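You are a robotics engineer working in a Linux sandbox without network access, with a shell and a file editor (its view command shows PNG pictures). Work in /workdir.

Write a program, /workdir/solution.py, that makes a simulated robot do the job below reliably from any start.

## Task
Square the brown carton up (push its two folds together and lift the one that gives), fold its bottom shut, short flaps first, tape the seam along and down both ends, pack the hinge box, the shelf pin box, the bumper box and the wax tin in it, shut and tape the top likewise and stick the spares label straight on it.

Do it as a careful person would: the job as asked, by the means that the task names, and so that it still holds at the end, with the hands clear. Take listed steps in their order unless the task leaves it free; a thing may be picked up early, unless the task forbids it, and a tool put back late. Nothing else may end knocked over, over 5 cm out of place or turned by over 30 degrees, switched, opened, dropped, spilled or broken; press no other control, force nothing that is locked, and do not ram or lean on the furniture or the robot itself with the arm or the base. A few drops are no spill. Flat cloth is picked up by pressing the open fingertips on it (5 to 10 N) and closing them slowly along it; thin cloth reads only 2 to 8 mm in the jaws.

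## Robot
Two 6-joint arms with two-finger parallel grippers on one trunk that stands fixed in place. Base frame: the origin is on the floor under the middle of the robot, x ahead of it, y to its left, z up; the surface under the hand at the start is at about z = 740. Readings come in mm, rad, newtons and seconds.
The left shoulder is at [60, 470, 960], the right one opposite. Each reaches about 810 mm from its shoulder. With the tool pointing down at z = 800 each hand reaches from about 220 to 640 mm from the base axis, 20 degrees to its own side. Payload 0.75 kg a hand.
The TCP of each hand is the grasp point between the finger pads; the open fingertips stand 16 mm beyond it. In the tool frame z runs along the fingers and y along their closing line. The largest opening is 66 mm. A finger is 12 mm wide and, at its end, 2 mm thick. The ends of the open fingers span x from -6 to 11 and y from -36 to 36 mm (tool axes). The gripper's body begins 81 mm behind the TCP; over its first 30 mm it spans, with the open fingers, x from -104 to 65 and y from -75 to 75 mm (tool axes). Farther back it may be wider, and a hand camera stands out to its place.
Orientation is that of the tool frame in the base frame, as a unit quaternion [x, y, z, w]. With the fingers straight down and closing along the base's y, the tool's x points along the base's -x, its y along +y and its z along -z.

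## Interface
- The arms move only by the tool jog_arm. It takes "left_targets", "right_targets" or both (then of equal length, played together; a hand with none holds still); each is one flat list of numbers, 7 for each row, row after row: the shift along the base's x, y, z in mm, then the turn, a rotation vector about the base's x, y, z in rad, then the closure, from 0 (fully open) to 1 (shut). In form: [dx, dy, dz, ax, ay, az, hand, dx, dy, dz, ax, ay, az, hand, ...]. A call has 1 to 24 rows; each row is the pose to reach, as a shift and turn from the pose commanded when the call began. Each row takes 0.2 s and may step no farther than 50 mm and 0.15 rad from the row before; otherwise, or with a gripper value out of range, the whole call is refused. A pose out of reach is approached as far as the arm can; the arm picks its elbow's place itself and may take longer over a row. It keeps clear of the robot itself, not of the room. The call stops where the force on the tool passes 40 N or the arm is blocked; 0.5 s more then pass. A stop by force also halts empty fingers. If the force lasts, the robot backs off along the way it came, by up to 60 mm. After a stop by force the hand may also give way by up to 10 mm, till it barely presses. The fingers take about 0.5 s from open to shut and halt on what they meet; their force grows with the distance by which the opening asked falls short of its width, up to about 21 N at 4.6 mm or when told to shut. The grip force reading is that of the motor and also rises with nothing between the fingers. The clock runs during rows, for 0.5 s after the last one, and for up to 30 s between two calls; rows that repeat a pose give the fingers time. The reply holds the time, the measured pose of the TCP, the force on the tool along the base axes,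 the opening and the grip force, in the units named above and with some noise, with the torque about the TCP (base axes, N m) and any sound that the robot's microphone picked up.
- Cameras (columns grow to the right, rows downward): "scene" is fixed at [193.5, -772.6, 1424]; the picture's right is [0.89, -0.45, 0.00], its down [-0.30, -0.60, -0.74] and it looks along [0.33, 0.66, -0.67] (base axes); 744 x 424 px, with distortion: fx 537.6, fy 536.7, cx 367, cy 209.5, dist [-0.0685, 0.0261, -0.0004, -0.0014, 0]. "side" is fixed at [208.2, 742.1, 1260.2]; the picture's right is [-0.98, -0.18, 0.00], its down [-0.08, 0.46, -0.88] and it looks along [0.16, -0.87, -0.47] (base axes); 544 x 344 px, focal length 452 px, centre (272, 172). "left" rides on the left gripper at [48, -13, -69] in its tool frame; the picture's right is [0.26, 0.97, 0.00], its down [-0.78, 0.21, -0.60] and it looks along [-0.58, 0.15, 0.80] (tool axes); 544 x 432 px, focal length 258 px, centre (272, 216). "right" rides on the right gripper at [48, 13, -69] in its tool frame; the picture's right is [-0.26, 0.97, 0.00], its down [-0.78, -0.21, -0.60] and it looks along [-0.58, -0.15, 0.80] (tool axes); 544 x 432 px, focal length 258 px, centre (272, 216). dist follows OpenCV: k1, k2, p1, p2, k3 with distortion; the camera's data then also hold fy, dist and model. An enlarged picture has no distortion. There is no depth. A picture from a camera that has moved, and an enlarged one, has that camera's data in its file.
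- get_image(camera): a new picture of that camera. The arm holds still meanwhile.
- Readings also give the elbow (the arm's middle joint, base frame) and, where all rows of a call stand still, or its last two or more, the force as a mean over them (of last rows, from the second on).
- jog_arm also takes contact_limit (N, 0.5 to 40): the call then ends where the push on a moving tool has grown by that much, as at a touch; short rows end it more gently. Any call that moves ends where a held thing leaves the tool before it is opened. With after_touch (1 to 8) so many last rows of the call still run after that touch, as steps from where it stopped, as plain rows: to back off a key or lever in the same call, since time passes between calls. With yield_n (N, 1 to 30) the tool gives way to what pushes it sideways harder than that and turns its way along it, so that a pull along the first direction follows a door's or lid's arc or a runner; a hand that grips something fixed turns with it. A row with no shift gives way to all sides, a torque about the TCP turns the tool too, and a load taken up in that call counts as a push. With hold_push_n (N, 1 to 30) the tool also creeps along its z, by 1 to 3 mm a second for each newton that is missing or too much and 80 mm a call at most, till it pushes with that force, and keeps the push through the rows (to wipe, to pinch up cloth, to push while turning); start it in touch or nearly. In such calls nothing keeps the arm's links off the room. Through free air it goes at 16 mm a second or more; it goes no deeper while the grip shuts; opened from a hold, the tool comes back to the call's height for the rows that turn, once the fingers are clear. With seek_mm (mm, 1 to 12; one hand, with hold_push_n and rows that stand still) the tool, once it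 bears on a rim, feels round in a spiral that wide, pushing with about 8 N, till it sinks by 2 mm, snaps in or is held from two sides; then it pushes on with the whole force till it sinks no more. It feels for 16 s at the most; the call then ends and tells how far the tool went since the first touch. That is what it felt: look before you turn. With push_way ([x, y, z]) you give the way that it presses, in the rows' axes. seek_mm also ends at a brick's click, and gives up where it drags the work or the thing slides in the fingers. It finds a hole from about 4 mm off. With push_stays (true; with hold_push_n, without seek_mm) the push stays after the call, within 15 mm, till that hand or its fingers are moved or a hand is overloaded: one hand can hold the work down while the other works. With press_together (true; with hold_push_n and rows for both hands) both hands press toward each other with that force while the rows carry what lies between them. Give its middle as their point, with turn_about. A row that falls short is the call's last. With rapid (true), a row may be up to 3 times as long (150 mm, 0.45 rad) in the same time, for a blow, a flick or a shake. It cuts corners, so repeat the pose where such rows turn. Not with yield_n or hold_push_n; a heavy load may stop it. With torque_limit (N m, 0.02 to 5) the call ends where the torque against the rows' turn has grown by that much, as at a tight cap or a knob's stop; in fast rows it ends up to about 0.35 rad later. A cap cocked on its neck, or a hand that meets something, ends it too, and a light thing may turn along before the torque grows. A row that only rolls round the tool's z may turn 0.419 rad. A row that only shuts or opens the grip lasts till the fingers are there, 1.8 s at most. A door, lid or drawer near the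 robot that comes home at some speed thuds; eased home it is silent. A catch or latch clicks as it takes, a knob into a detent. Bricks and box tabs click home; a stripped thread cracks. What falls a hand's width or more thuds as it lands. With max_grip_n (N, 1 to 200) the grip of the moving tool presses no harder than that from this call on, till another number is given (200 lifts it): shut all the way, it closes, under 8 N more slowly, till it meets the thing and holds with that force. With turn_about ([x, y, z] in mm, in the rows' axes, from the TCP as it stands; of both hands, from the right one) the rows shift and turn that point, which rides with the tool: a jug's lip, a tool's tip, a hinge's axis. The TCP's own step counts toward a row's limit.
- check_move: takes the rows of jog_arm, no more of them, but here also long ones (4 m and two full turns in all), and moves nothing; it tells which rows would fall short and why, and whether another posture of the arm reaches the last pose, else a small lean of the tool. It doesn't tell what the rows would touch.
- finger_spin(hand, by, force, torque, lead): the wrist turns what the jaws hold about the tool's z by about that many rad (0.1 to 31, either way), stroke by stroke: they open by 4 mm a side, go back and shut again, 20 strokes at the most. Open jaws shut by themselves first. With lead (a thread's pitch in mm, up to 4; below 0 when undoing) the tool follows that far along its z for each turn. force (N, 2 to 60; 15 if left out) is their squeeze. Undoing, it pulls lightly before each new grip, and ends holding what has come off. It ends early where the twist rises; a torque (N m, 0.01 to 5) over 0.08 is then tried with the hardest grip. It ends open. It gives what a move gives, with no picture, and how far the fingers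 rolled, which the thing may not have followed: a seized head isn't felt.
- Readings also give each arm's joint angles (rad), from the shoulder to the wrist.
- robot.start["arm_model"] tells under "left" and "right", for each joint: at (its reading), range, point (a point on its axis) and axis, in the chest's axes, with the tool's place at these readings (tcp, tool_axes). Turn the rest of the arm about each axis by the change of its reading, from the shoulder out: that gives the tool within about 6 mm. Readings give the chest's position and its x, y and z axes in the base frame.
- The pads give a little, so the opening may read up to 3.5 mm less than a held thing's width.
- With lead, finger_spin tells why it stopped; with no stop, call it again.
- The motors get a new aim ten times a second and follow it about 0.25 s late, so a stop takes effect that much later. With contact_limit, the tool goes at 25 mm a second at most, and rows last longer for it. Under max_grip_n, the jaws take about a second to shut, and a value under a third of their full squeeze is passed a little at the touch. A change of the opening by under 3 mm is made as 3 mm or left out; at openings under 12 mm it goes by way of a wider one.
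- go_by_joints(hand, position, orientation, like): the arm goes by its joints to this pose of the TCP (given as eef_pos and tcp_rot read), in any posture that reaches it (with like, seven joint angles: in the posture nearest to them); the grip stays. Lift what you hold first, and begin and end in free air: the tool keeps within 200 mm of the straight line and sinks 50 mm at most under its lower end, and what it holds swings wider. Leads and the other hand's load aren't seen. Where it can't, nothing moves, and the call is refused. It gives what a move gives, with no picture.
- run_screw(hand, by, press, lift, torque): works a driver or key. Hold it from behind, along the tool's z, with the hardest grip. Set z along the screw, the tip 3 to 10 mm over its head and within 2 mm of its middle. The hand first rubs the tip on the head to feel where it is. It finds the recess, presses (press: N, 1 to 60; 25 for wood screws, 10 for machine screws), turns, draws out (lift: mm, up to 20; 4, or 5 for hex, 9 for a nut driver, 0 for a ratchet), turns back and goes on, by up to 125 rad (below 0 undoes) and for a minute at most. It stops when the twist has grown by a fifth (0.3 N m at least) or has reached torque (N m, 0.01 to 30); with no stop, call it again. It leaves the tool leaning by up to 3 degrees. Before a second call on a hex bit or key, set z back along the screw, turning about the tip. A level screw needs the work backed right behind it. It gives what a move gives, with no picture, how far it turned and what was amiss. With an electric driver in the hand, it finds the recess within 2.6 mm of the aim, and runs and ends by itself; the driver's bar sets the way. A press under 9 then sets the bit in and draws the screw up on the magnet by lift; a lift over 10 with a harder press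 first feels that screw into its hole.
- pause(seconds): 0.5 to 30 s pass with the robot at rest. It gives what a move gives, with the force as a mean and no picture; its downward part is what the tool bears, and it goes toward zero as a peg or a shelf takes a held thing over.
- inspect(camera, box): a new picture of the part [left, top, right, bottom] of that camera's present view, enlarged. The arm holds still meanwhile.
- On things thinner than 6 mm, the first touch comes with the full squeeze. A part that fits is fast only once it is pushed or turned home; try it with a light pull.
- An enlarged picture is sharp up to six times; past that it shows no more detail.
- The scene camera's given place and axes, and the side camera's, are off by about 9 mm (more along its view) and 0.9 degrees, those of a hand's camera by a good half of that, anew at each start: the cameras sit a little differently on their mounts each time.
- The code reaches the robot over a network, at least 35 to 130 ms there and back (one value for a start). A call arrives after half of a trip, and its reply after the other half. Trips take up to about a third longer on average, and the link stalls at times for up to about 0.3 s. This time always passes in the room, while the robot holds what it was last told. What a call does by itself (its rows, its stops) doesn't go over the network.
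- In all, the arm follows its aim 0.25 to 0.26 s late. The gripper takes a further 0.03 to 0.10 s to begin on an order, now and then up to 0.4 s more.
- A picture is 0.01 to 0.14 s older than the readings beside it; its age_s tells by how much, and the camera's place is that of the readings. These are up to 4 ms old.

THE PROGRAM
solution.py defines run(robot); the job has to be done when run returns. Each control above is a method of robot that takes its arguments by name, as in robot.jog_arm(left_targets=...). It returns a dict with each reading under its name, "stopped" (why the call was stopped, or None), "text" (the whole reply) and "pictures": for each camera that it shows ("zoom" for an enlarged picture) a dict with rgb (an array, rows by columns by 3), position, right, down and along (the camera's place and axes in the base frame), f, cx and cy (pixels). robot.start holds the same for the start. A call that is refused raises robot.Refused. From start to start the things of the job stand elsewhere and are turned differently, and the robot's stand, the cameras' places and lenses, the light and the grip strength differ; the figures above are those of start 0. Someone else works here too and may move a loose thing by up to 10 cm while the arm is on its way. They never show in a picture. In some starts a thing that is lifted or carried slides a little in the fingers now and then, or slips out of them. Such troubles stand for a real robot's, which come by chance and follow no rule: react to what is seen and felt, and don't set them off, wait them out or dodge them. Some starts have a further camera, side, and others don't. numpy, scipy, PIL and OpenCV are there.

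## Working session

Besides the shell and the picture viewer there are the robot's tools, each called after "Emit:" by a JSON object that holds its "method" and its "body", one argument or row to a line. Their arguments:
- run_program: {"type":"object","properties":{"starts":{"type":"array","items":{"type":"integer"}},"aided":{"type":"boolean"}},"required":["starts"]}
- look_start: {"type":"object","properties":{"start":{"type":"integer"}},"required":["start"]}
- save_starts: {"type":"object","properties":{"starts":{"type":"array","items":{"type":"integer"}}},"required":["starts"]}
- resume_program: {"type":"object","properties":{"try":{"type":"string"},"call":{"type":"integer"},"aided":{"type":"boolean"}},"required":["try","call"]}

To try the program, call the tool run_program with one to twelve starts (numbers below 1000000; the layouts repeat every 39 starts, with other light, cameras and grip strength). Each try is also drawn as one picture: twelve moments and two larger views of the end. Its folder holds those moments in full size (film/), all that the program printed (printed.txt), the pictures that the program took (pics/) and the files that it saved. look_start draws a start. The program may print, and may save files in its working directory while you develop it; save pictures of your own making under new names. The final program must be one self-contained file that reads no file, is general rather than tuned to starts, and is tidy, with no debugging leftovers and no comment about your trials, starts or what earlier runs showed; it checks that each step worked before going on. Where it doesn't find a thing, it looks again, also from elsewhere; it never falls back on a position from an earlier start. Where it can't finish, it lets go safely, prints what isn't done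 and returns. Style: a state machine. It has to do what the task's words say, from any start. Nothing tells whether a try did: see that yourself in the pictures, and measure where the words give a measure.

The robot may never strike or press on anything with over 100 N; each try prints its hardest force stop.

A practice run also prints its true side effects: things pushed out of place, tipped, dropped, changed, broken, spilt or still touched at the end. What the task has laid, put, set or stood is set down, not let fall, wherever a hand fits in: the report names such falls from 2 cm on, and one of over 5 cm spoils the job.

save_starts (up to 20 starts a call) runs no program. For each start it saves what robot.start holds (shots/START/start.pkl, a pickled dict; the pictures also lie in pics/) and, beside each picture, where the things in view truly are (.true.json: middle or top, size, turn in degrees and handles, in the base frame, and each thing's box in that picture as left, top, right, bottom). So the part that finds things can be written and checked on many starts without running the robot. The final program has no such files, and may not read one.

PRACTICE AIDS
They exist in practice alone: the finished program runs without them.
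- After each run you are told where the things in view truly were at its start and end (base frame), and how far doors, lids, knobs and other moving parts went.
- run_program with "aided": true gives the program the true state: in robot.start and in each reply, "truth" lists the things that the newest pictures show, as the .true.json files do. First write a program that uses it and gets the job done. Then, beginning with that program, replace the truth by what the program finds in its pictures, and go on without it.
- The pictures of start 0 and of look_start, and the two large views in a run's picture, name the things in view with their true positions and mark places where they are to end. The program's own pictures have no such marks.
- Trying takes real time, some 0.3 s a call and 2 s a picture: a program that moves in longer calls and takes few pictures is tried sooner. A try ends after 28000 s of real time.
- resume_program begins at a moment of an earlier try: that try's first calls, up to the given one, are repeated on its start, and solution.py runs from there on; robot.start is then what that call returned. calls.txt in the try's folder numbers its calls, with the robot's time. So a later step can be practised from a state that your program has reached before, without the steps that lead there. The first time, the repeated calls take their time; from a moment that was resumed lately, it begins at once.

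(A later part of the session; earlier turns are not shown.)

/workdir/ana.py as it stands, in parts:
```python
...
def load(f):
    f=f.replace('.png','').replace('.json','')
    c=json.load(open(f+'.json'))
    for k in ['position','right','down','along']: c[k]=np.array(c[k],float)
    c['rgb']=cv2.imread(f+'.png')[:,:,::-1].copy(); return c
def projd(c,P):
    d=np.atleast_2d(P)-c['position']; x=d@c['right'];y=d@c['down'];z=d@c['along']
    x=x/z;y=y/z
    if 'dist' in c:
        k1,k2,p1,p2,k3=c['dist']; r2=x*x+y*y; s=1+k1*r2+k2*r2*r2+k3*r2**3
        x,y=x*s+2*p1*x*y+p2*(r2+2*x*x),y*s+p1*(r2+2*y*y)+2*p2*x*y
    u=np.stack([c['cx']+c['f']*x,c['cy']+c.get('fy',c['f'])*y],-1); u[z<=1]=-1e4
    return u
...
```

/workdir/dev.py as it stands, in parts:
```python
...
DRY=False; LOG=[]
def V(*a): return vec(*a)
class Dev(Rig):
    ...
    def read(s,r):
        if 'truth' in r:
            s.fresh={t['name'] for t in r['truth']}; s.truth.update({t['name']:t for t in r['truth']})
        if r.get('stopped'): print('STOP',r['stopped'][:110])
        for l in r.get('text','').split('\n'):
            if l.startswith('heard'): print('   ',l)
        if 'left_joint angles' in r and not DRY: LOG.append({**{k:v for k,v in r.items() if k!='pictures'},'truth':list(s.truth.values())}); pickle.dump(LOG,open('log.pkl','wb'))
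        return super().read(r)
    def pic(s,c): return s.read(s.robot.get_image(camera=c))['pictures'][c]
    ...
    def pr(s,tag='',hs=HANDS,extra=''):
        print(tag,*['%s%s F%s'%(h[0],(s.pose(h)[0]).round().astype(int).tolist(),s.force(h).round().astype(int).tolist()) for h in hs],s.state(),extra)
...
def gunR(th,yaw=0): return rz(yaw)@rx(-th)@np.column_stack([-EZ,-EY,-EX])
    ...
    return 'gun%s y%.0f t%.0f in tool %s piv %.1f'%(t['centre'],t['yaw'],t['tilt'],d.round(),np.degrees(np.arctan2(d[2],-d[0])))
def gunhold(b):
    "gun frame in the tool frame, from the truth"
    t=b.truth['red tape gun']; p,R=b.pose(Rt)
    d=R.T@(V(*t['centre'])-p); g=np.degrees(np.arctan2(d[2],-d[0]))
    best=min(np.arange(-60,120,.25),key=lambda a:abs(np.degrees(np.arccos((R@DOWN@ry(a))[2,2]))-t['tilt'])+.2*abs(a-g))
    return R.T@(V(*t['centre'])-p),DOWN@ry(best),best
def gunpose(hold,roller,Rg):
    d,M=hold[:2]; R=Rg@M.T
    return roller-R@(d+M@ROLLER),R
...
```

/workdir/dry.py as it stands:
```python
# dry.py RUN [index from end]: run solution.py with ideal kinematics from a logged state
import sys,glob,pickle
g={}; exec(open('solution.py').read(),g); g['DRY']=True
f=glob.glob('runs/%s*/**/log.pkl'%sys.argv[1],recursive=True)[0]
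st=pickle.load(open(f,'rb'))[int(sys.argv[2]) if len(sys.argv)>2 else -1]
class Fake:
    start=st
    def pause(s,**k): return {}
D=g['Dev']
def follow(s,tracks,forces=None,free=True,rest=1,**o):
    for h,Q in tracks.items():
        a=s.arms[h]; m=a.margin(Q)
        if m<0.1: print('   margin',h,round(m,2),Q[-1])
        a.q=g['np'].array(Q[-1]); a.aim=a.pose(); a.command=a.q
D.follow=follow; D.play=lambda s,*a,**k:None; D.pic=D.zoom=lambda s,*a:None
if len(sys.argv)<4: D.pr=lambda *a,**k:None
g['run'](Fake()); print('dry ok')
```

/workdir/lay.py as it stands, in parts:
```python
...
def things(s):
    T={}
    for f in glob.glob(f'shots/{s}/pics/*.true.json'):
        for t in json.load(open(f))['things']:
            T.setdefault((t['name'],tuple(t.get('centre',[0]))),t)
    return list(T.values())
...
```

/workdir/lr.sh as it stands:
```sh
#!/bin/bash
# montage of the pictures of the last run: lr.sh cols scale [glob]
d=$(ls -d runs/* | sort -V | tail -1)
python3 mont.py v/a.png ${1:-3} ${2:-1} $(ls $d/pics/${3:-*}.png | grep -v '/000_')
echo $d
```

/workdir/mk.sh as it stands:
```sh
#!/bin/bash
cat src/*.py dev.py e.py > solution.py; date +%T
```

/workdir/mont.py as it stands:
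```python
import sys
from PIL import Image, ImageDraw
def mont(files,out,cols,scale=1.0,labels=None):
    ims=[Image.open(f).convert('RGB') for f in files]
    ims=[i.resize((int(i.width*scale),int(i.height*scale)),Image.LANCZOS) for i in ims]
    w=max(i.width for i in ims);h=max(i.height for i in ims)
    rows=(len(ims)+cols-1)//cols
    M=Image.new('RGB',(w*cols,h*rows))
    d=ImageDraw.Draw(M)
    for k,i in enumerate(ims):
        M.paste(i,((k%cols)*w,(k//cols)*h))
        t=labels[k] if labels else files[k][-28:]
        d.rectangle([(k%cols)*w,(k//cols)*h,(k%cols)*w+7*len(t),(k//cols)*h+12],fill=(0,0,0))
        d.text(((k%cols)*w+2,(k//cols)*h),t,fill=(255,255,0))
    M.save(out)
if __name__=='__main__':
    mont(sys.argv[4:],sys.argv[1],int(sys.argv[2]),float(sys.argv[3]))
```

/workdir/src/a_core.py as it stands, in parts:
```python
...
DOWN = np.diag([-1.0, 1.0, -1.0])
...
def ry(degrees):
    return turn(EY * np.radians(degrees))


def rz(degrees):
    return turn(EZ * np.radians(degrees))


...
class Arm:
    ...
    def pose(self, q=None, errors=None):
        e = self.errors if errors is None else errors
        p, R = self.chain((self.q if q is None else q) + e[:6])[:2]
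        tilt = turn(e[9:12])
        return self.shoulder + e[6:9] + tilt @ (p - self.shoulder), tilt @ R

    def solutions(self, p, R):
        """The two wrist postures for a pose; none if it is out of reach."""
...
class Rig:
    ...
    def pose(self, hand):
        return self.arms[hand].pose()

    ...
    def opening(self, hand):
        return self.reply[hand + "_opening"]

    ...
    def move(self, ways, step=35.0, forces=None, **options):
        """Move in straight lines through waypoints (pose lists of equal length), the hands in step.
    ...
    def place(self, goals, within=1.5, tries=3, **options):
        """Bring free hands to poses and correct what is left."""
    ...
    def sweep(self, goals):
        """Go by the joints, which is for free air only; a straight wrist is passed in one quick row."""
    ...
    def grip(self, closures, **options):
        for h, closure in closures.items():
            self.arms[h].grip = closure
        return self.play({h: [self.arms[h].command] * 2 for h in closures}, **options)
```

Emit:
{"method": "resume_program", "body": {
  "try": "061_start0",
  "call": 136,
  "aided": true
}}

```text
start 0: the program ran to its end; ended at 242 s after 7 calls; force stops 0; side effects: spares back bottom is still touched; spares front bottom is still touched; spares gun is still touched; picture: runs/062_start0/film.png
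truly, at the start (base frame, mm): brown carton middle [460.0, -98.0, 742.0], turned -90.0 degrees; hinge box middle [367.0, 90.0, 760.0], turned -70.0 degrees; brown carton inside top [415.0, -98.0, 828.0], turned -90.0 degrees; shelf pin box middle [328.0, 222.0, 755.0], turned 138.0 degrees; bumper box middle [453.0, 215.0, 752.0], turned 140.0 degrees; wax tin middle [465.0, 92.0, 757.0], turned -99.0 degrees; spares label middle [605.0, 142.0, 815.0], turned -90.0 degrees; brown carton back bottom flap middle [366.0, -268.0, 752.0], turned to 0.0 degrees (shut 90.0, open 0.0); brown carton front bottom flap middle [366.0, -98.0, 742.0], turned to 0.0 degrees (shut 90.0, open 0.0); brown carton back wall middle [460.0, -268.0, 752.0], turned to 178.0 degrees (shut 90.0, open 0.0); brown carton left bottom flap middle [370.0, -63.0, 749.0], turned to 0.0 degrees (shut 90.0, open 0.0); brown carton right bottom flap middle [370.0, -303.0, 745.0], turned to -0.0 degrees (shut 90.0, open 0.0); brown carton left wall middle [460.0, -63.0, 749.0], turned to 2.0 degrees (shut 90.0, open 0.0); brown carton right wall middle [460.0, -303.0, 745.0], turned to 2.0 degrees (shut 90.0, open 0.0); brown carton back top flap middle [554.0, -268.0, 752.0], turned to 0.0 degrees (shut 90.0, open 0.0); brown carton front top flap middle [554.0, -98.0, 742.0], turned to 0.0 degrees (shut 90.0, open 0.0)
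truly, at the end (base frame, mm): brown carton middle [269.0, -98.0, 876.0], turned -89.0 degrees; hinge box middle [356.0, 86.0, 760.0], turned -80.0 degrees; brown carton inside top [356.0, -96.0, 921.0], turned -89.0 degrees; shelf pin box middle [328.0, 222.0, 755.0], turned 138.0 degrees; bumper box middle [453.0, 215.0, 752.0], turned 140.0 degrees; wax tin middle [465.0, 92.0, 757.0], turned -99.0 degrees; spares label middle [605.0, 142.0, 815.0], turned -90.0 degrees; brown carton left bottom flap middle [353.0, -21.0, 923.0], turned to 90.0 degrees (shut 90.0, open 0.0); brown carton back bottom flap middle [400.0, -102.0, 927.0], turned to 89.6 degrees (shut 90.0, open 0.0); brown carton front bottom flap middle [313.0, -97.0, 927.0], turned to 90.3 degrees (shut 90.0, open 0.0); brown carton left wall middle [354.0, 23.0, 876.0], turned to 87.7 degrees (shut 90.0, open 0.0); red tape gun middle [355.0, -550.0, 946.0], turned 89.0 degrees; brown carton back wall middle [443.0, -101.0, 876.0], turned to 92.3 degrees (shut 90.0, open 0.0); brown carton right bottom flap middle [359.0, -178.0, 918.0], turned to 96.7 degrees (shut 90.0, open 0.0); brown carton left top flap middle [354.0, 23.0, 787.0], turned to -0.1 degrees (shut 90.0, open 0.0); brown carton back top flap middle [442.0, -101.0, 783.0], turned to 1.2 degrees (shut 90.0, open 0.0)
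truly, parts that move: brown carton back bottom flap turns from 90 (shut) to 0 (open) degrees: 0 at the start, 0 to 90.2 on the way, 89.6 at the end; brown carton front bottom flap turns from 90 (shut) to 0 (open) degrees: 0 at the start, 0 to 90.3 on the way, 90.3 at the end; brown carton back wall turns from 90 (shut) to 0 (open) degrees: 178 at the start, 92.3 to 178 on the way, 92.3 at the end; brown carton left bottom flap turns from 90 (shut) to 0 (open) degrees: 0 at the start, 0 to 90 on the way, 90 at the end; brown carton right bottom flap turns from 90 (shut) to 0 (open) degrees: -0 at the start, -0 to 96.7 on the way, 96.7 at the end; brown carton left wall turns from 90 (shut) to 0 (open) degrees: 2 at the start, 2 to 87.7 on the way, 87.7 at the end; brown carton right wall turns from 90 (shut) to 0 (open) degrees: 2 at the start, 2 to 2 on the way, 2 at the end; brown carton back top flap turns from 90 (shut) to 0 (open) degrees: 0 at the start, 0 to 1.4 on the way, 1.2 at the end
    heard: rip
58.0 [ 0.  -0.5  2.2  0.8  0.9  3.1]
lift [ -7. -85.  17.] [ 0.  2. -1.] 21.9 [-52.  18.  58.] C[269, -98, 876] y-8
lift [  1. -83.  53.] [-1.  1. -7.] 21.9 [-51.  19.  59.] C[269, -98, 876] y-8
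lift [  2. -85.  67.] [-3.  1. -5.] 21.9 [-52.  19.  59.] C[269, -98, 876] y-8
lift [ -0. -84.  90.] [-3.  2. -6.] 21.9 [-52.  19.  58.] C[269, -98, 876] y-8
    heard: snap
lift [  1. -84. 118.] [-4.  2. -6.] 21.9 [-52.  19.  58.] C[269, -98, 876] y-8
off [   0. -300.   30.] [-2.  5. -2.] 21.9 [-53.  19.  58.] C[269, -98, 876] y-8
```

```bash
cd /workdir && python3 mont.py v/a.png 2 1 runs/061_start0/pics/177_zoom.png $(ls -d runs/* | sort -V | tail -1)/pics/*zoom.png
```

```text
(no output)
```

View /workdir/v/a.png

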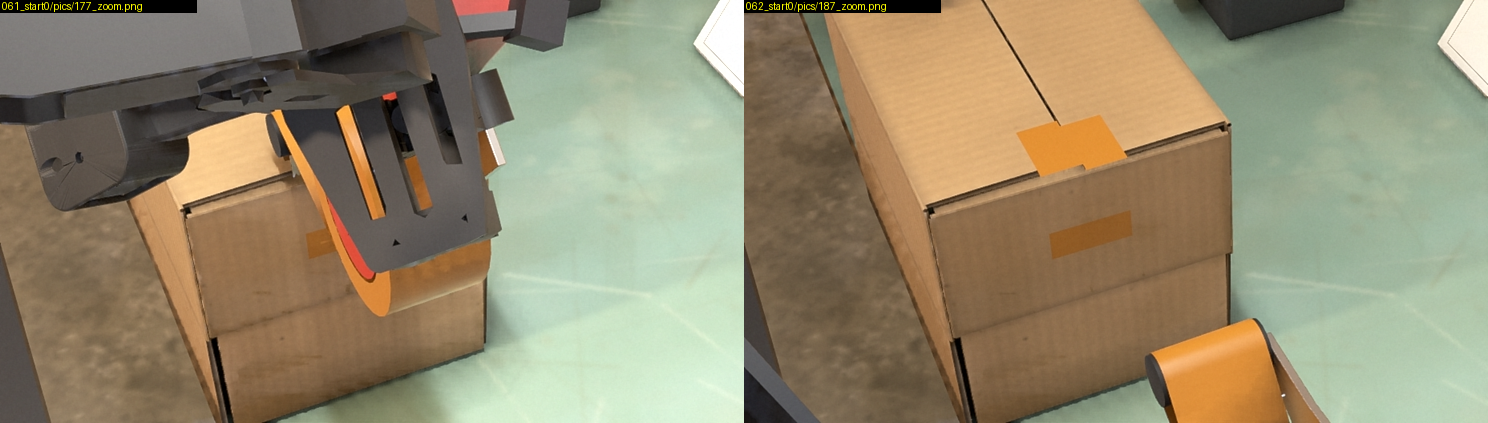

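```bash
cd /workdir
cat lay.py; cat plot.py; cat ana.py
```

```text
import json,glob,numpy as np,cv2,pickle
def things(s):
    T={}
    for f in glob.glob(f'shots/{s}/pics/*.true.json'):
        for t in json.load(open(f))['things']:
            T.setdefault((t['name'],tuple(t.get('centre',[0]))),t)
    return list(T.values())
if __name__=='__main__':
    S=.2; W,H=270,150
    M=np.full((H*7,W*6,3),255,np.uint8)
    for s in range(39):
        im=np.full((H,W,3),255,np.uint8)
        def px(x,y): return (int((520-y)*S),int((880-x)*S))
        def rect(c,l,w,yaw,col):
            a=np.radians(yaw);u=np.array([np.cos(a),np.sin(a)]);v=np.array([-u[1],u[0]])
            cv2.polylines(im,[np.array([px(*(np.array(c[:2])+i*l/2*u+j*w/2*v)) for i,j in((1,1),(1,-1),(-1,-1),(-1,1))])],True,col,1)
        cv2.line(im,px(130,0),px(880,0),(220,220,220)); cv2.line(im,px(400,520),px(400,-830),(220,220,220))
        for y in (470,-470): cv2.circle(im,px(60,y),int(600*S),(255,220,200))
        for t in things(s):
            n=t['name']
            if n=='brown carton':
                a=np.radians(t['yaw']); rect(np.array(t['centre'][:2])+85*np.array([np.cos(a),np.sin(a)]),410,274,t['yaw'],(30,100,160))
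            elif 'size' in t and 'centre' in t and not n.startswith('brown'):
                col={'hinge box':(255,0,0),'shelf pin box':(0,0,255),'bumper box':(0,160,0),'wax tin':(0,200,220),'red tape gun':(160,0,160),'spares label':(0,0,0)}.get(n,(150,150,150))
                rect(t['centre'],*t['size'][:2],t['yaw'],col)
        cv2.putText(im,str(s),(3,12),0,.45,(0,0,0)); cv2.rectangle(im,(0,0),(W-1,H-1),(0,0,0))
        M[s//6*H:s//6*H+H,s%6*W:s%6*W+W]=im
    cv2.imwrite('v/a.png',M)
import numpy as np,cv2
def panel(series,title='',W=280,H=190):
    """series: list of (x,y,colour or values,line?)"""
    im=np.full((H,W,3),255,np.uint8); X=np.concatenate([s[0] for s in series]); Y=np.concatenate([s[1] for s in series])
    x0,x1,y0,y1=X.min(),X.max()+1e-9,Y.min(),Y.max()+1e-9
    px=lambda x,y:(int(8+(x-x0)/(x1-x0)*(W-16)),int(H-18-(y-y0)/(y1-y0)*(H-36)))
    cv2.line(im,px(x0,0),px(x1,0),(200,200,200)); cv2.line(im,px(0,y0),px(0,y1),(200,200,200))
    for s in series:
        c=s[2]
        if not isinstance(c,tuple): c=np.asarray(c,float); c=cv2.applyColorMap(((c-c.min())/(np.ptp(c)+1e-9)*255).astype(np.uint8)[:,None],cv2.COLORMAP_JET)[:,0].tolist()
        else: c=[c]*len(s[0])
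        for i,(x,y) in enumerate(zip(s[0],s[1])):
            cv2.circle(im,px(x,y),2,c[i],-1)
            if len(s)>3 and i: cv2.line(im,px(s[0][i-1],s[1][i-1]),px(x,y),c[i])
    cv2.putText(im,'%s y %.3g..%.3g'%(title,y0,y1),(3,12),0,.4,(0,0,0)); cv2.putText(im,'x %.3g..%.3g'%(x0,x1),(3,H-4),0,.4,(0,0,0)); cv2.rectangle(im,(0,0),(W-1,H-1),(0,0,0)); return im
def grid(rows,f='v/a.png'): cv2.imwrite(f,np.vstack([np.hstack(r) for r in rows]))
import json,numpy as np,cv2
from lib0 import *
def load(f):
    f=f.replace('.png','').replace('.json','')
    c=json.load(open(f+'.json'))
    for k in ['position','right','down','along']: c[k]=np.array(c[k],float)
    c['rgb']=cv2.imread(f+'.png')[:,:,::-1].copy(); return c
def projd(c,P):
    d=np.atleast_2d(P)-c['position']; x=d@c['right'];y=d@c['down'];z=d@c['along']
    x=x/z;y=y/z
    if 'dist' in c:
        k1,k2,p1,p2,k3=c['dist']; r2=x*x+y*y; s=1+k1*r2+k2*r2*r2+k3*r2**3
        x,y=x*s+2*p1*x*y+p2*(r2+2*x*x),y*s+p1*(r2+2*y*y)+2*p2*x*y
    u=np.stack([c['cx']+c['f']*x,c['cy']+c.get('fy',c['f'])*y],-1); u[z<=1]=-1e4
    return u
def ortho(c,z,x0,x1,y0,y1,s=2.0,grid=20):
    """image: columns = +x, rows = -y"""
    X,Y=np.meshgrid(np.arange(x0,x1,1/s),np.arange(y1,y0,-1/s))
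    u=projd(c,np.stack([X.ravel(),Y.ravel(),np.full(X.size,z)],1)).astype(np.float32)
    im=cv2.remap(c['rgb'],u[:,0].reshape(X.shape)-0.5,u[:,1].reshape(X.shape)-0.5,cv2.INTER_LINEAR)
    if grid:
        for x in range(int(np.ceil(x0/grid)*grid),x1,grid):
            for y in range(int(np.ceil(y0/grid)*grid),y1,grid):
                cv2.circle(im,(int((x-x0)*s),int((y1-y)*s)),1,(0,0,255),-1)
            if x%(2*grid)==0: cv2.putText(im,str(x),(int((x-x0)*s)-12,10),0,0.35,(255,255,0),1)
        for y in range(int(np.ceil(y0/grid)*grid),y1,grid):
            if y%(2*grid)==0: cv2.putText(im,str(y),(0,int((y1-y)*s)+4),0,0.35,(255,255,0),1)
    return im
def save(im,f='v/a.png'): cv2.imwrite(f,np.ascontiguousarray(im[:,:,::-1]))
```

```bash
cd /workdir && cat > lay2.py <<'E'
import sys,glob
from ana import *
from lay import things
S=.27; X0,X1,Y0,Y1=150,900,-800,500
def top(s):
    fs=[glob.glob(f'shots/{s}/pics/*{n}.json') for n in ('scene','side')]
    Yg,Xg=np.meshgrid(np.arange(Y1,Y0,-1/S),np.arange(X1,X0,-1/S))
    out=None
    for f in fs:
        if not f: continue
        c=load(f[0]); u=projd(c,np.stack([Xg.ravel(),Yg.ravel(),np.full(Xg.size,742)],1)).astype(np.float32)
        im=cv2.remap(cv2.GaussianBlur(c['rgb'],(0,0),.8),u[:,0].reshape(Xg.shape)-.5,u[:,1].reshape(Xg.shape)-.5,cv2.INTER_LINEAR)
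        out=im if out is None else np.where((out.max(2)<70)[...,None]&(im.max(2)>0)[...,None],im,out)
    im=np.ascontiguousarray(out[:,:,::-1])
    def px(x,y): return (int((Y1-y)*S),int((X1-x)*S))
    def rect(c,l,w,yaw,col):
        a=np.radians(yaw);u=np.array([np.cos(a),np.sin(a)]);v=np.array([-u[1],u[0]])
        cv2.polylines(im,[np.array([px(*(np.array(c[:2])+i*l/2*u+j*w/2*v)) for i,j in((1,1),(1,-1),(-1,-1),(-1,1))])],True,col,1)
    for t in things(s):
        n=t['name']
        if n=='brown carton':
            a=np.radians(t['yaw']); rect(np.array(t['centre'][:2])+85*np.array([np.cos(a),np.sin(a)]),410,274,t['yaw'],(0,0,0))
        elif 'size' in t and 'centre' in t and not n.startswith('brown'): rect(t['centre'],*t['size'][:2],t['yaw'],(255,0,255))
    cv2.circle(im,px(385,-90),int(165*S),(255,255,255)); cv2.line(im,px(150,0),px(900,0),(255,255,255))
    cv2.putText(im,str(s),(3,14),0,.55,(0,255,255),2); return im
a,b=int(sys.argv[1]),int(sys.argv[2])
I=[top(s) for s in range(a,b)]
while len(I)%5: I.append(I[0]*0)
cv2.imwrite('v/a.png',np.vstack([np.hstack(I[i:i+5]) for i in range(0,len(I),5)]))
E
python3 lay2.py 0 39; python3 - <<'E'
from lay import things
for s in range(39):
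    T={t['name']:t for t in things(s)}
    f=lambda n:('%4d %4d %4d'%(*T[n]['centre'][:2],T[n]['yaw']) if n in T else '   -    -    -')
    print('%2d'%s,'|'.join(f(n) for n in ('brown carton','red tape gun','spares label','hinge box','shelf pin box','bumper box','wax tin')))
E
```

```text
 0  460  -98  -90|   -    -    -| 605  142  -90| 367   90  -70| 328  222  138| 453  215  140| 465   92  -99
 1  360 -198  -90|   -    -    -| 505   42  -90| 242   10  -20| 314  146   64| 390  137  -93| 407   29  -56
 2  419 -139  -77|   -    -    -| 640  169 -120| 356  101  -36| 408  271 -176| 515  187   70| 481   90   81
 3  421 -256  -76|   -    -    -| 538   77  -98| 329  -60  -24| 424   85  -63| 295  124  116| 443  -11  -98
 4    -    -    -|   -    -    -| 642   91  -99| 352   81   19| 338  219  167| 474   59 -165| 491  174   55
 5  437 -189  -88|   -    -    -| 589   20  -72| 329   -8  -10| 312  135  136| 504  182 -126| 436   -2 -110
 6  400 -147 -103|   -    -    -| 596   48  -61| 345  222  137| 314   57  118| 475  213   -5| 445   51   -3
 7  388 -103  -81|   -    -    -| 638  155  -91| 338  127    0| 449  182  165| 433   92   99| 532  309 -143
 8  553 -231 -113|   -    -    -| 614   63  -92| 398  -48  176| 375  139  -36| 507   23 -101| 485  138 -115
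 9  370  -57  -92|   -    -    -| 579  198  -79| 299  151   73| 344  371   46| 437  285  -11| 427  185  128
10  431 -185  -89|   -    -    -| 597   65  -87| 499  276  163| 463    4  120| 390  119   35| 290   21   -2
11    -    -    -|   -    -    -| 599  153  -52| 404  132   45| 295  187 -178| 318  398 -156| 397  272  -55
12  460  -98  -90|   -    -    -| 605  142  -90| 332   81  -42| 522   83  177| 494  214 -110| 324  286   89
13  390  -40 -102|   -    -    -| 586  192  -96| 465  161  -52| 318  239 -144| 490  306  113| 594   19   -2
14  397 -249  -76|   -    -    -| 513   92  -59| 302   23  -82| 412  -44   69| 301  164 -135| 399  144  -25
15  423 -107  -93|   -    -    -| 547  185  -80| 372   84  -11| 295  300   54| 324  193 -119| 426  264  -16
16  413 -162  -92|   -    -    -| 538  109 -100| 424  215  -28| 287   36   76| 303  149   25| 427   27  -41
17  423 -142 -113|   -    -    -| 609  106  -63| 375  111   97| 288  243   89| 384  278  110| 497  197  -62
18  410 -148  -90|   -    -    -| 555   92  -90| 320   52   -1| 449  139   91| 396  238   52| 421   31  -32
19    -    -    -|   -    -    -| 582  128 -107| 474   45  -76| 359   87   35| 459  224  -77| 359  214 -110
20  397 -127  -81|   -    -    -| 597  144  -91| 308  109 -178| 477   91 -130| 338  223  -51| 469  223  151
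21  438 -167  -85|   -    -    -| 602   47  -77| 307   57   79| 310  194  -76| 407  219  -25| 440   38  -69
22  386  -99  -89|   -    -    -| 597  184  -77| 289  343  102| 326  141  -10| 411  390  -31| 386  225  115
23  440 -131  -98|   -    -    -| 555  142  -90| 348  102   -5| 300  228  172| 574   23  -28| 386  292  111
24    -    -    -|   -    -    -| 605  142  -90| 498   55   -1| 438  278   58| 413  177  -24| 310  272   -1
25  447  -67  -76|   -    -    -| 597  183  -82| 359  291  -82| 412  120  124| 481  259 -109| 301  138   44
26  460  -98  -90|   -    -    -| 605  142  -90| 376  162  156| 438  296  175| 331  291 -117| 509   93  -45
27  425 -154  -97|   -    -    -| 523   95  -95| 305   31   79| 308  158  131| 425   42  -25| 444  220  -85
28  352  -42  -57|   -    -    -| 597  155 -102| 362  184  177| 374  277 -163| 570  314 -120| 495  180 -110
29    -    -    -|   -    -    -| 605   92  -90| 412   45   94| 310  191   78| 382  170  -80| 485   52  -90
30  418 -248  -99|   -    -    -| 558  -11  -77| 365  -68   -2| 334  159   46| 347   38  162| 532  140  112
31  489 -230  -93| 451 -581   -5| 575   12 -107| 321  133  171| 304 -142   63| 377   34  -36| 409  -57   -3
32  372 -102  -90|   -    -    -| 592   88  -74| 338  102 -178| 338  263  131| 471  196 -118| 459   71   50
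33  422 -280  -82|   -    -    -| 619  -53  -78| 323  -25 -139| 293  129  107| 479   72   16| 499  -71  -89
34  460  -48  -90|   -    -    -| 605  192  -90| 398  156   -9| 362  288  -65| 520  231   81| 500  125 -154
35  343 -147  -86|   -    -    -| 611   70  -92| 420  185   86| 595  198  -92| 289  108 -106| 371   49   -9
36    -    -    -|   -    -    -| 612  136  -63| 338   55   -3| 366  287   90| 527  289   26| 449  143  -68
37  389 -163  -74|   -    -    -| 594  147  -82| 395   38    8| 496  252   64| 376  273   58| 336  144 -144
38  399 -129  -91|   -    -    -| 594  141  -93| 467  173 -170| 399  297  -64| 596  274 -139| 427   43   96
```

View /workdir/v/a.png

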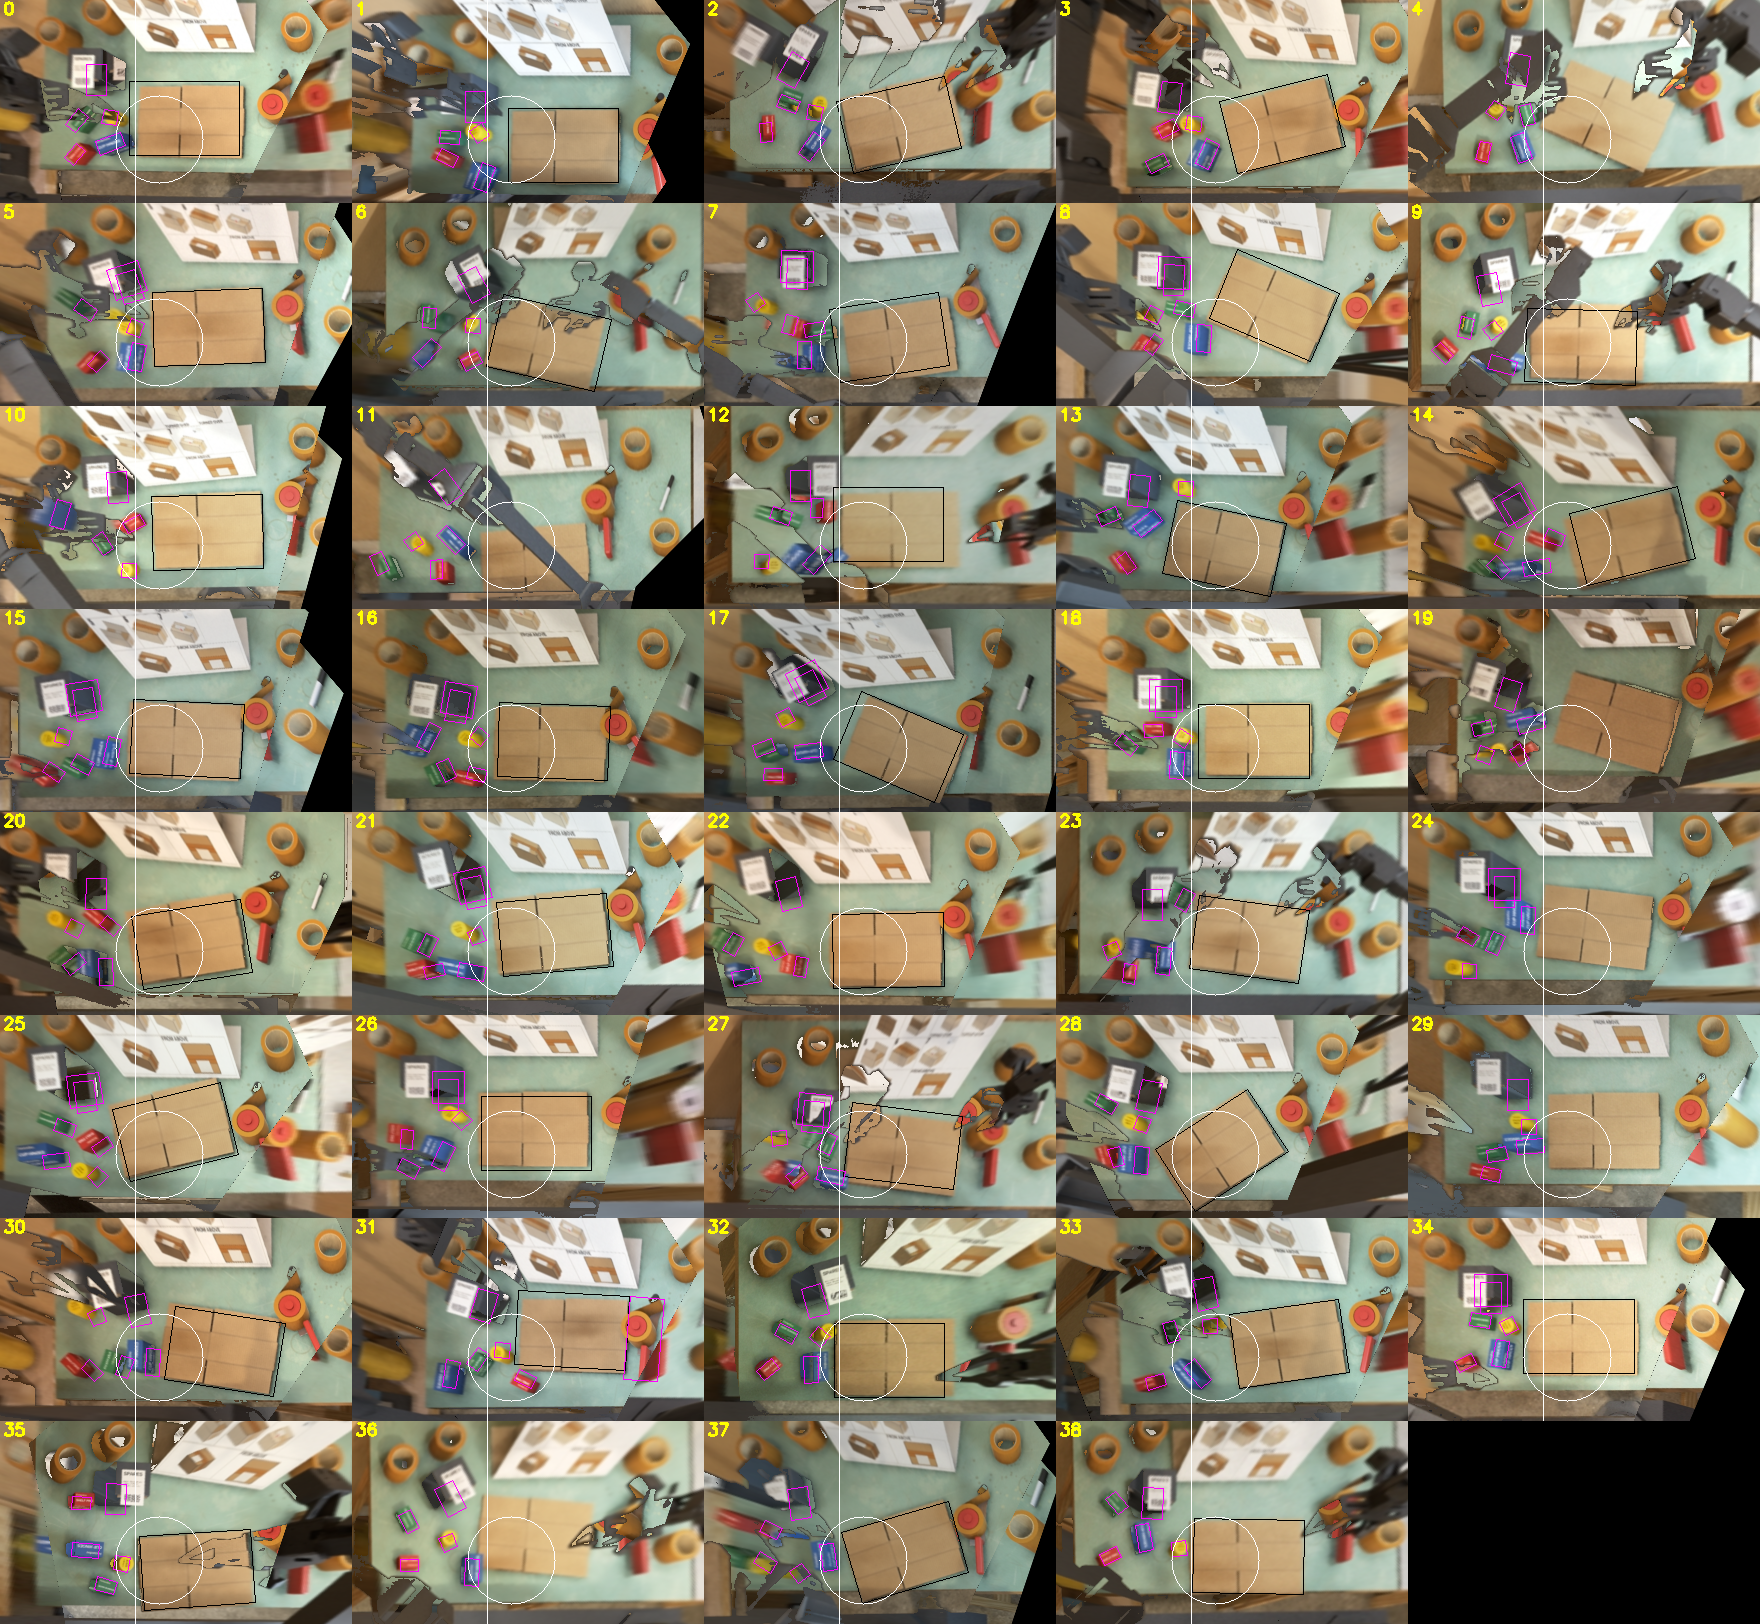

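```bash
cd /workdir && python3 - <<'E'
s=open('dev.py').read()
i=s.index('def gunhold'); j=s.index('def gunpose')
s=s[:i]+'''FL=rz(180)@DOWN
def gunhold(b):
    "gun frame in the tool frame, from the truth"
    t=b.truth['red tape gun']; p,R=b.pose(Rt); F=FL.T
    d=R.T@(V(*t['centre'])-p); g=np.degrees(np.arctan2(d[2],d[0]))
    best=min(np.arange(-60,120,.25),key=lambda a:abs(np.degrees(np.arccos((R@F@ry(a))[2,2]))-t['tilt'])+.2*abs(a-g))
    return d,F@ry(best),best
'''+s[j:]
open('dev.py','w').write(s)
E
cat > e.py <<'E'
def run(robot):
    b=Dev(robot,(0,.85)); A=b.arms[Rt]
    c=V(357,-111,928.5); Y=rz(0)
    G=rz(10); H=V(474,-529,769)+G@V(-52,-17,0); T=G@FL
    A.grip=0
    b.move({Rt:[(b.pose(Rt)[0]+V(0,-60,30),b.pose(Rt)[1])]})
    b.sweep({Rt:A.solutions(H+V(0,0,180),T)[0]}); print(A.q)
    b.place({Rt:(H+V(0,0,60),T)}); b.place({Rt:(H+V(0,0,-3),T)})
    b.grip({Rt:1}); b.pr('grip',[Rt],b.opening(Rt)); A.load=V(0,0,3)
    b.pic(Rt); b.pic(L)
    b.move({Rt:[(H+G@V(20,0,120),T),(H+G@V(20,0,240),T)]},step=20)
    P=V(400,-480,1120)
    b.move({Rt:[(P,T)]}); print(gunhold(b)[0::2]); b.pic(Rt)
    b.move({Rt:[(P,rz(a)@FL) for a in (70,130,180)]}); Hd=gunhold(b); print(Hd[0::2])
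    if DRY: Hd=(V(33,-18,58),FL.T@ry(60),60)
    b.place({Rt:gunpose(Hd,c+V(0,-150,40),gunR(-10))}); print(gunhold(b)[0::2],A.q)
    b.pic(Rt); b.pic(L); b.pic('scene')
E
./mk.sh; python3 dry.py 061 | cut -c1-150
```

```text
08:24:34
    heard: rip
   margin right 0.08 [-0.3 -0.5  2.1  0.9  1.2  2.9]
[-0.3  0.1  1.8  0.1  1.2  2.7]
(array([  -9.2, -172.2,  107. ]), np.float64(90.0))
(array([ 39., 168., 107.]), np.float64(90.0))
(array([ 73.9, -10. , 136.9]), np.float64(60.0)) [ 0.5 -0.4  1.7 -0.1  1.3  0.5]
dry ok
```

Emit:
{"method": "resume_program", "body": {
  "try": "048_start0",
  "call": 99,
  "aided": true
}}

```text
start 0: the program ran to its end; ended at 210 s after 21 calls; force stops 0; side effects: spares back bottom is still touched; spares front bottom is still touched; spares gun is still touched; picture: runs/063_start0/film.png
truly, at the start (base frame, mm): brown carton middle [460.0, -98.0, 742.0], turned -90.0 degrees; hinge box middle [367.0, 90.0, 760.0], turned -70.0 degrees; brown carton inside top [415.0, -98.0, 828.0], turned -90.0 degrees; shelf pin box middle [328.0, 222.0, 755.0], turned 138.0 degrees; bumper box middle [453.0, 215.0, 752.0], turned 140.0 degrees; wax tin middle [465.0, 92.0, 757.0], turned -99.0 degrees; spares label middle [605.0, 142.0, 815.0], turned -90.0 degrees; brown carton back bottom flap middle [366.0, -268.0, 752.0], turned to 0.0 degrees (shut 90.0, open 0.0); brown carton front bottom flap middle [366.0, -98.0, 742.0], turned to 0.0 degrees (shut 90.0, open 0.0); brown carton back wall middle [460.0, -268.0, 752.0], turned to 178.0 degrees (shut 90.0, open 0.0); brown carton left bottom flap middle [370.0, -63.0, 749.0], turned to 0.0 degrees (shut 90.0, open 0.0); brown carton right bottom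 flap middle [370.0, -303.0, 745.0], turned to -0.0 degrees (shut 90.0, open 0.0); brown carton left wall middle [460.0, -63.0, 749.0], turned to 2.0 degrees (shut 90.0, open 0.0); brown carton right wall middle [460.0, -303.0, 745.0], turned to 2.0 degrees (shut 90.0, open 0.0); brown carton back top flap middle [554.0, -268.0, 752.0], turned to 0.0 degrees (shut 90.0, open 0.0); brown carton front top flap middle [554.0, -98.0, 742.0], turned to 0.0 degrees (shut 90.0, open 0.0)
truly, at the end (base frame, mm): brown carton middle [270.0, -114.0, 876.0], turned -90.0 degrees; hinge box middle [356.0, 86.0, 760.0], turned -80.0 degrees; brown carton inside top [357.0, -114.0, 921.0], turned -90.0 degrees; shelf pin box middle [328.0, 222.0, 755.0], turned 138.0 degrees; bumper box middle [453.0, 215.0, 752.0], turned 140.0 degrees; wax tin middle [465.0, 92.0, 757.0], turned -99.0 degrees; spares label middle [605.0, 142.0, 815.0], turned -90.0 degrees; brown carton left bottom flap middle [358.0, -32.0, 923.0], turned to 90.0 degrees (shut 90.0, open 0.0); brown carton left wall middle [357.0, 11.0, 876.0], turned to 92.0 degrees (shut 90.0, open 0.0); brown carton back bottom flap middle [401.0, -108.0, 927.0], turned to 89.5 degrees (shut 90.0, open 0.0); red tape gun middle [356.0, -337.0, 1102.0], turned 88.0 degrees; brown carton front bottom flap middle [313.0, -114.0, 927.0], turned to 90.3 degrees (shut 90.0, open 0.0); brown carton back wall middle [444.0, -108.0, 876.0], turned to 88.0 degrees (shut 90.0, open 0.0); brown carton right bottom flap middle [356.0, -190.0, 918.0], turned to 96.8 degrees (shut 90.0, open 0.0); brown carton left top flap middle [357.0, 11.0, 787.0], turned to -0.1 degrees (shut 90.0, open 0.0); brown carton back top flap middle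 [442.0, -108.0, 783.0], turned to 2.9 degrees (shut 90.0, open 0.0)
truly, parts that move: brown carton back bottom flap turns from 90 (shut) to 0 (open) degrees: 0 at the start, 0 to 90.3 on the way, 89.5 at the end; brown carton front bottom flap turns from 90 (shut) to 0 (open) degrees: 0 at the start, 0 to 90.3 on the way, 90.3 at the end; brown carton back wall turns from 90 (shut) to 0 (open) degrees: 178 at the start, 87.9 to 178 on the way, 88 at the end; brown carton left bottom flap turns from 90 (shut) to 0 (open) degrees: 0 at the start, 0 to 90 on the way, 90 at the end; brown carton right bottom flap turns from 90 (shut) to 0 (open) degrees: -0 at the start, -0 to 96.8 on the way, 96.8 at the end; brown carton left wall turns from 90 (shut) to 0 (open) degrees: 2 at the start, 2 to 92.1 on the way, 92 at the end; brown carton right wall turns from 90 (shut) to 0 (open) degrees: 2 at the start, 2 to 92.1 on the way, 92 at the end; brown carton back top flap turns from 90 (shut) to 0 (open) degrees: 0 at the start, 0 to 3.1 on the way, 2.9 at the end
[-0.3  0.1  1.8  0.1  1.2  2.7]
grip r[425, -554, 764] F[-2, 0, 2] C[270, -114, 876] y-90 t90 bBf=90 btf=3 fBf=90 lBf=90 lw=92 rBf=97 21.9
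(array([ 45.6, -16.8,  43.7]), np.float64(49.25))
(array([ 58.7, -17.8,  44.3]), np.float64(49.75))
(array([ 56.9, -18.4,  39.9]), np.float64(49.5)) [ 0.5 -0.5  1.8 -0.2  1.1  0.6]
```

```bash
cd /workdir && ./lr.sh 3 1
```

```text
runs/063_start0
```

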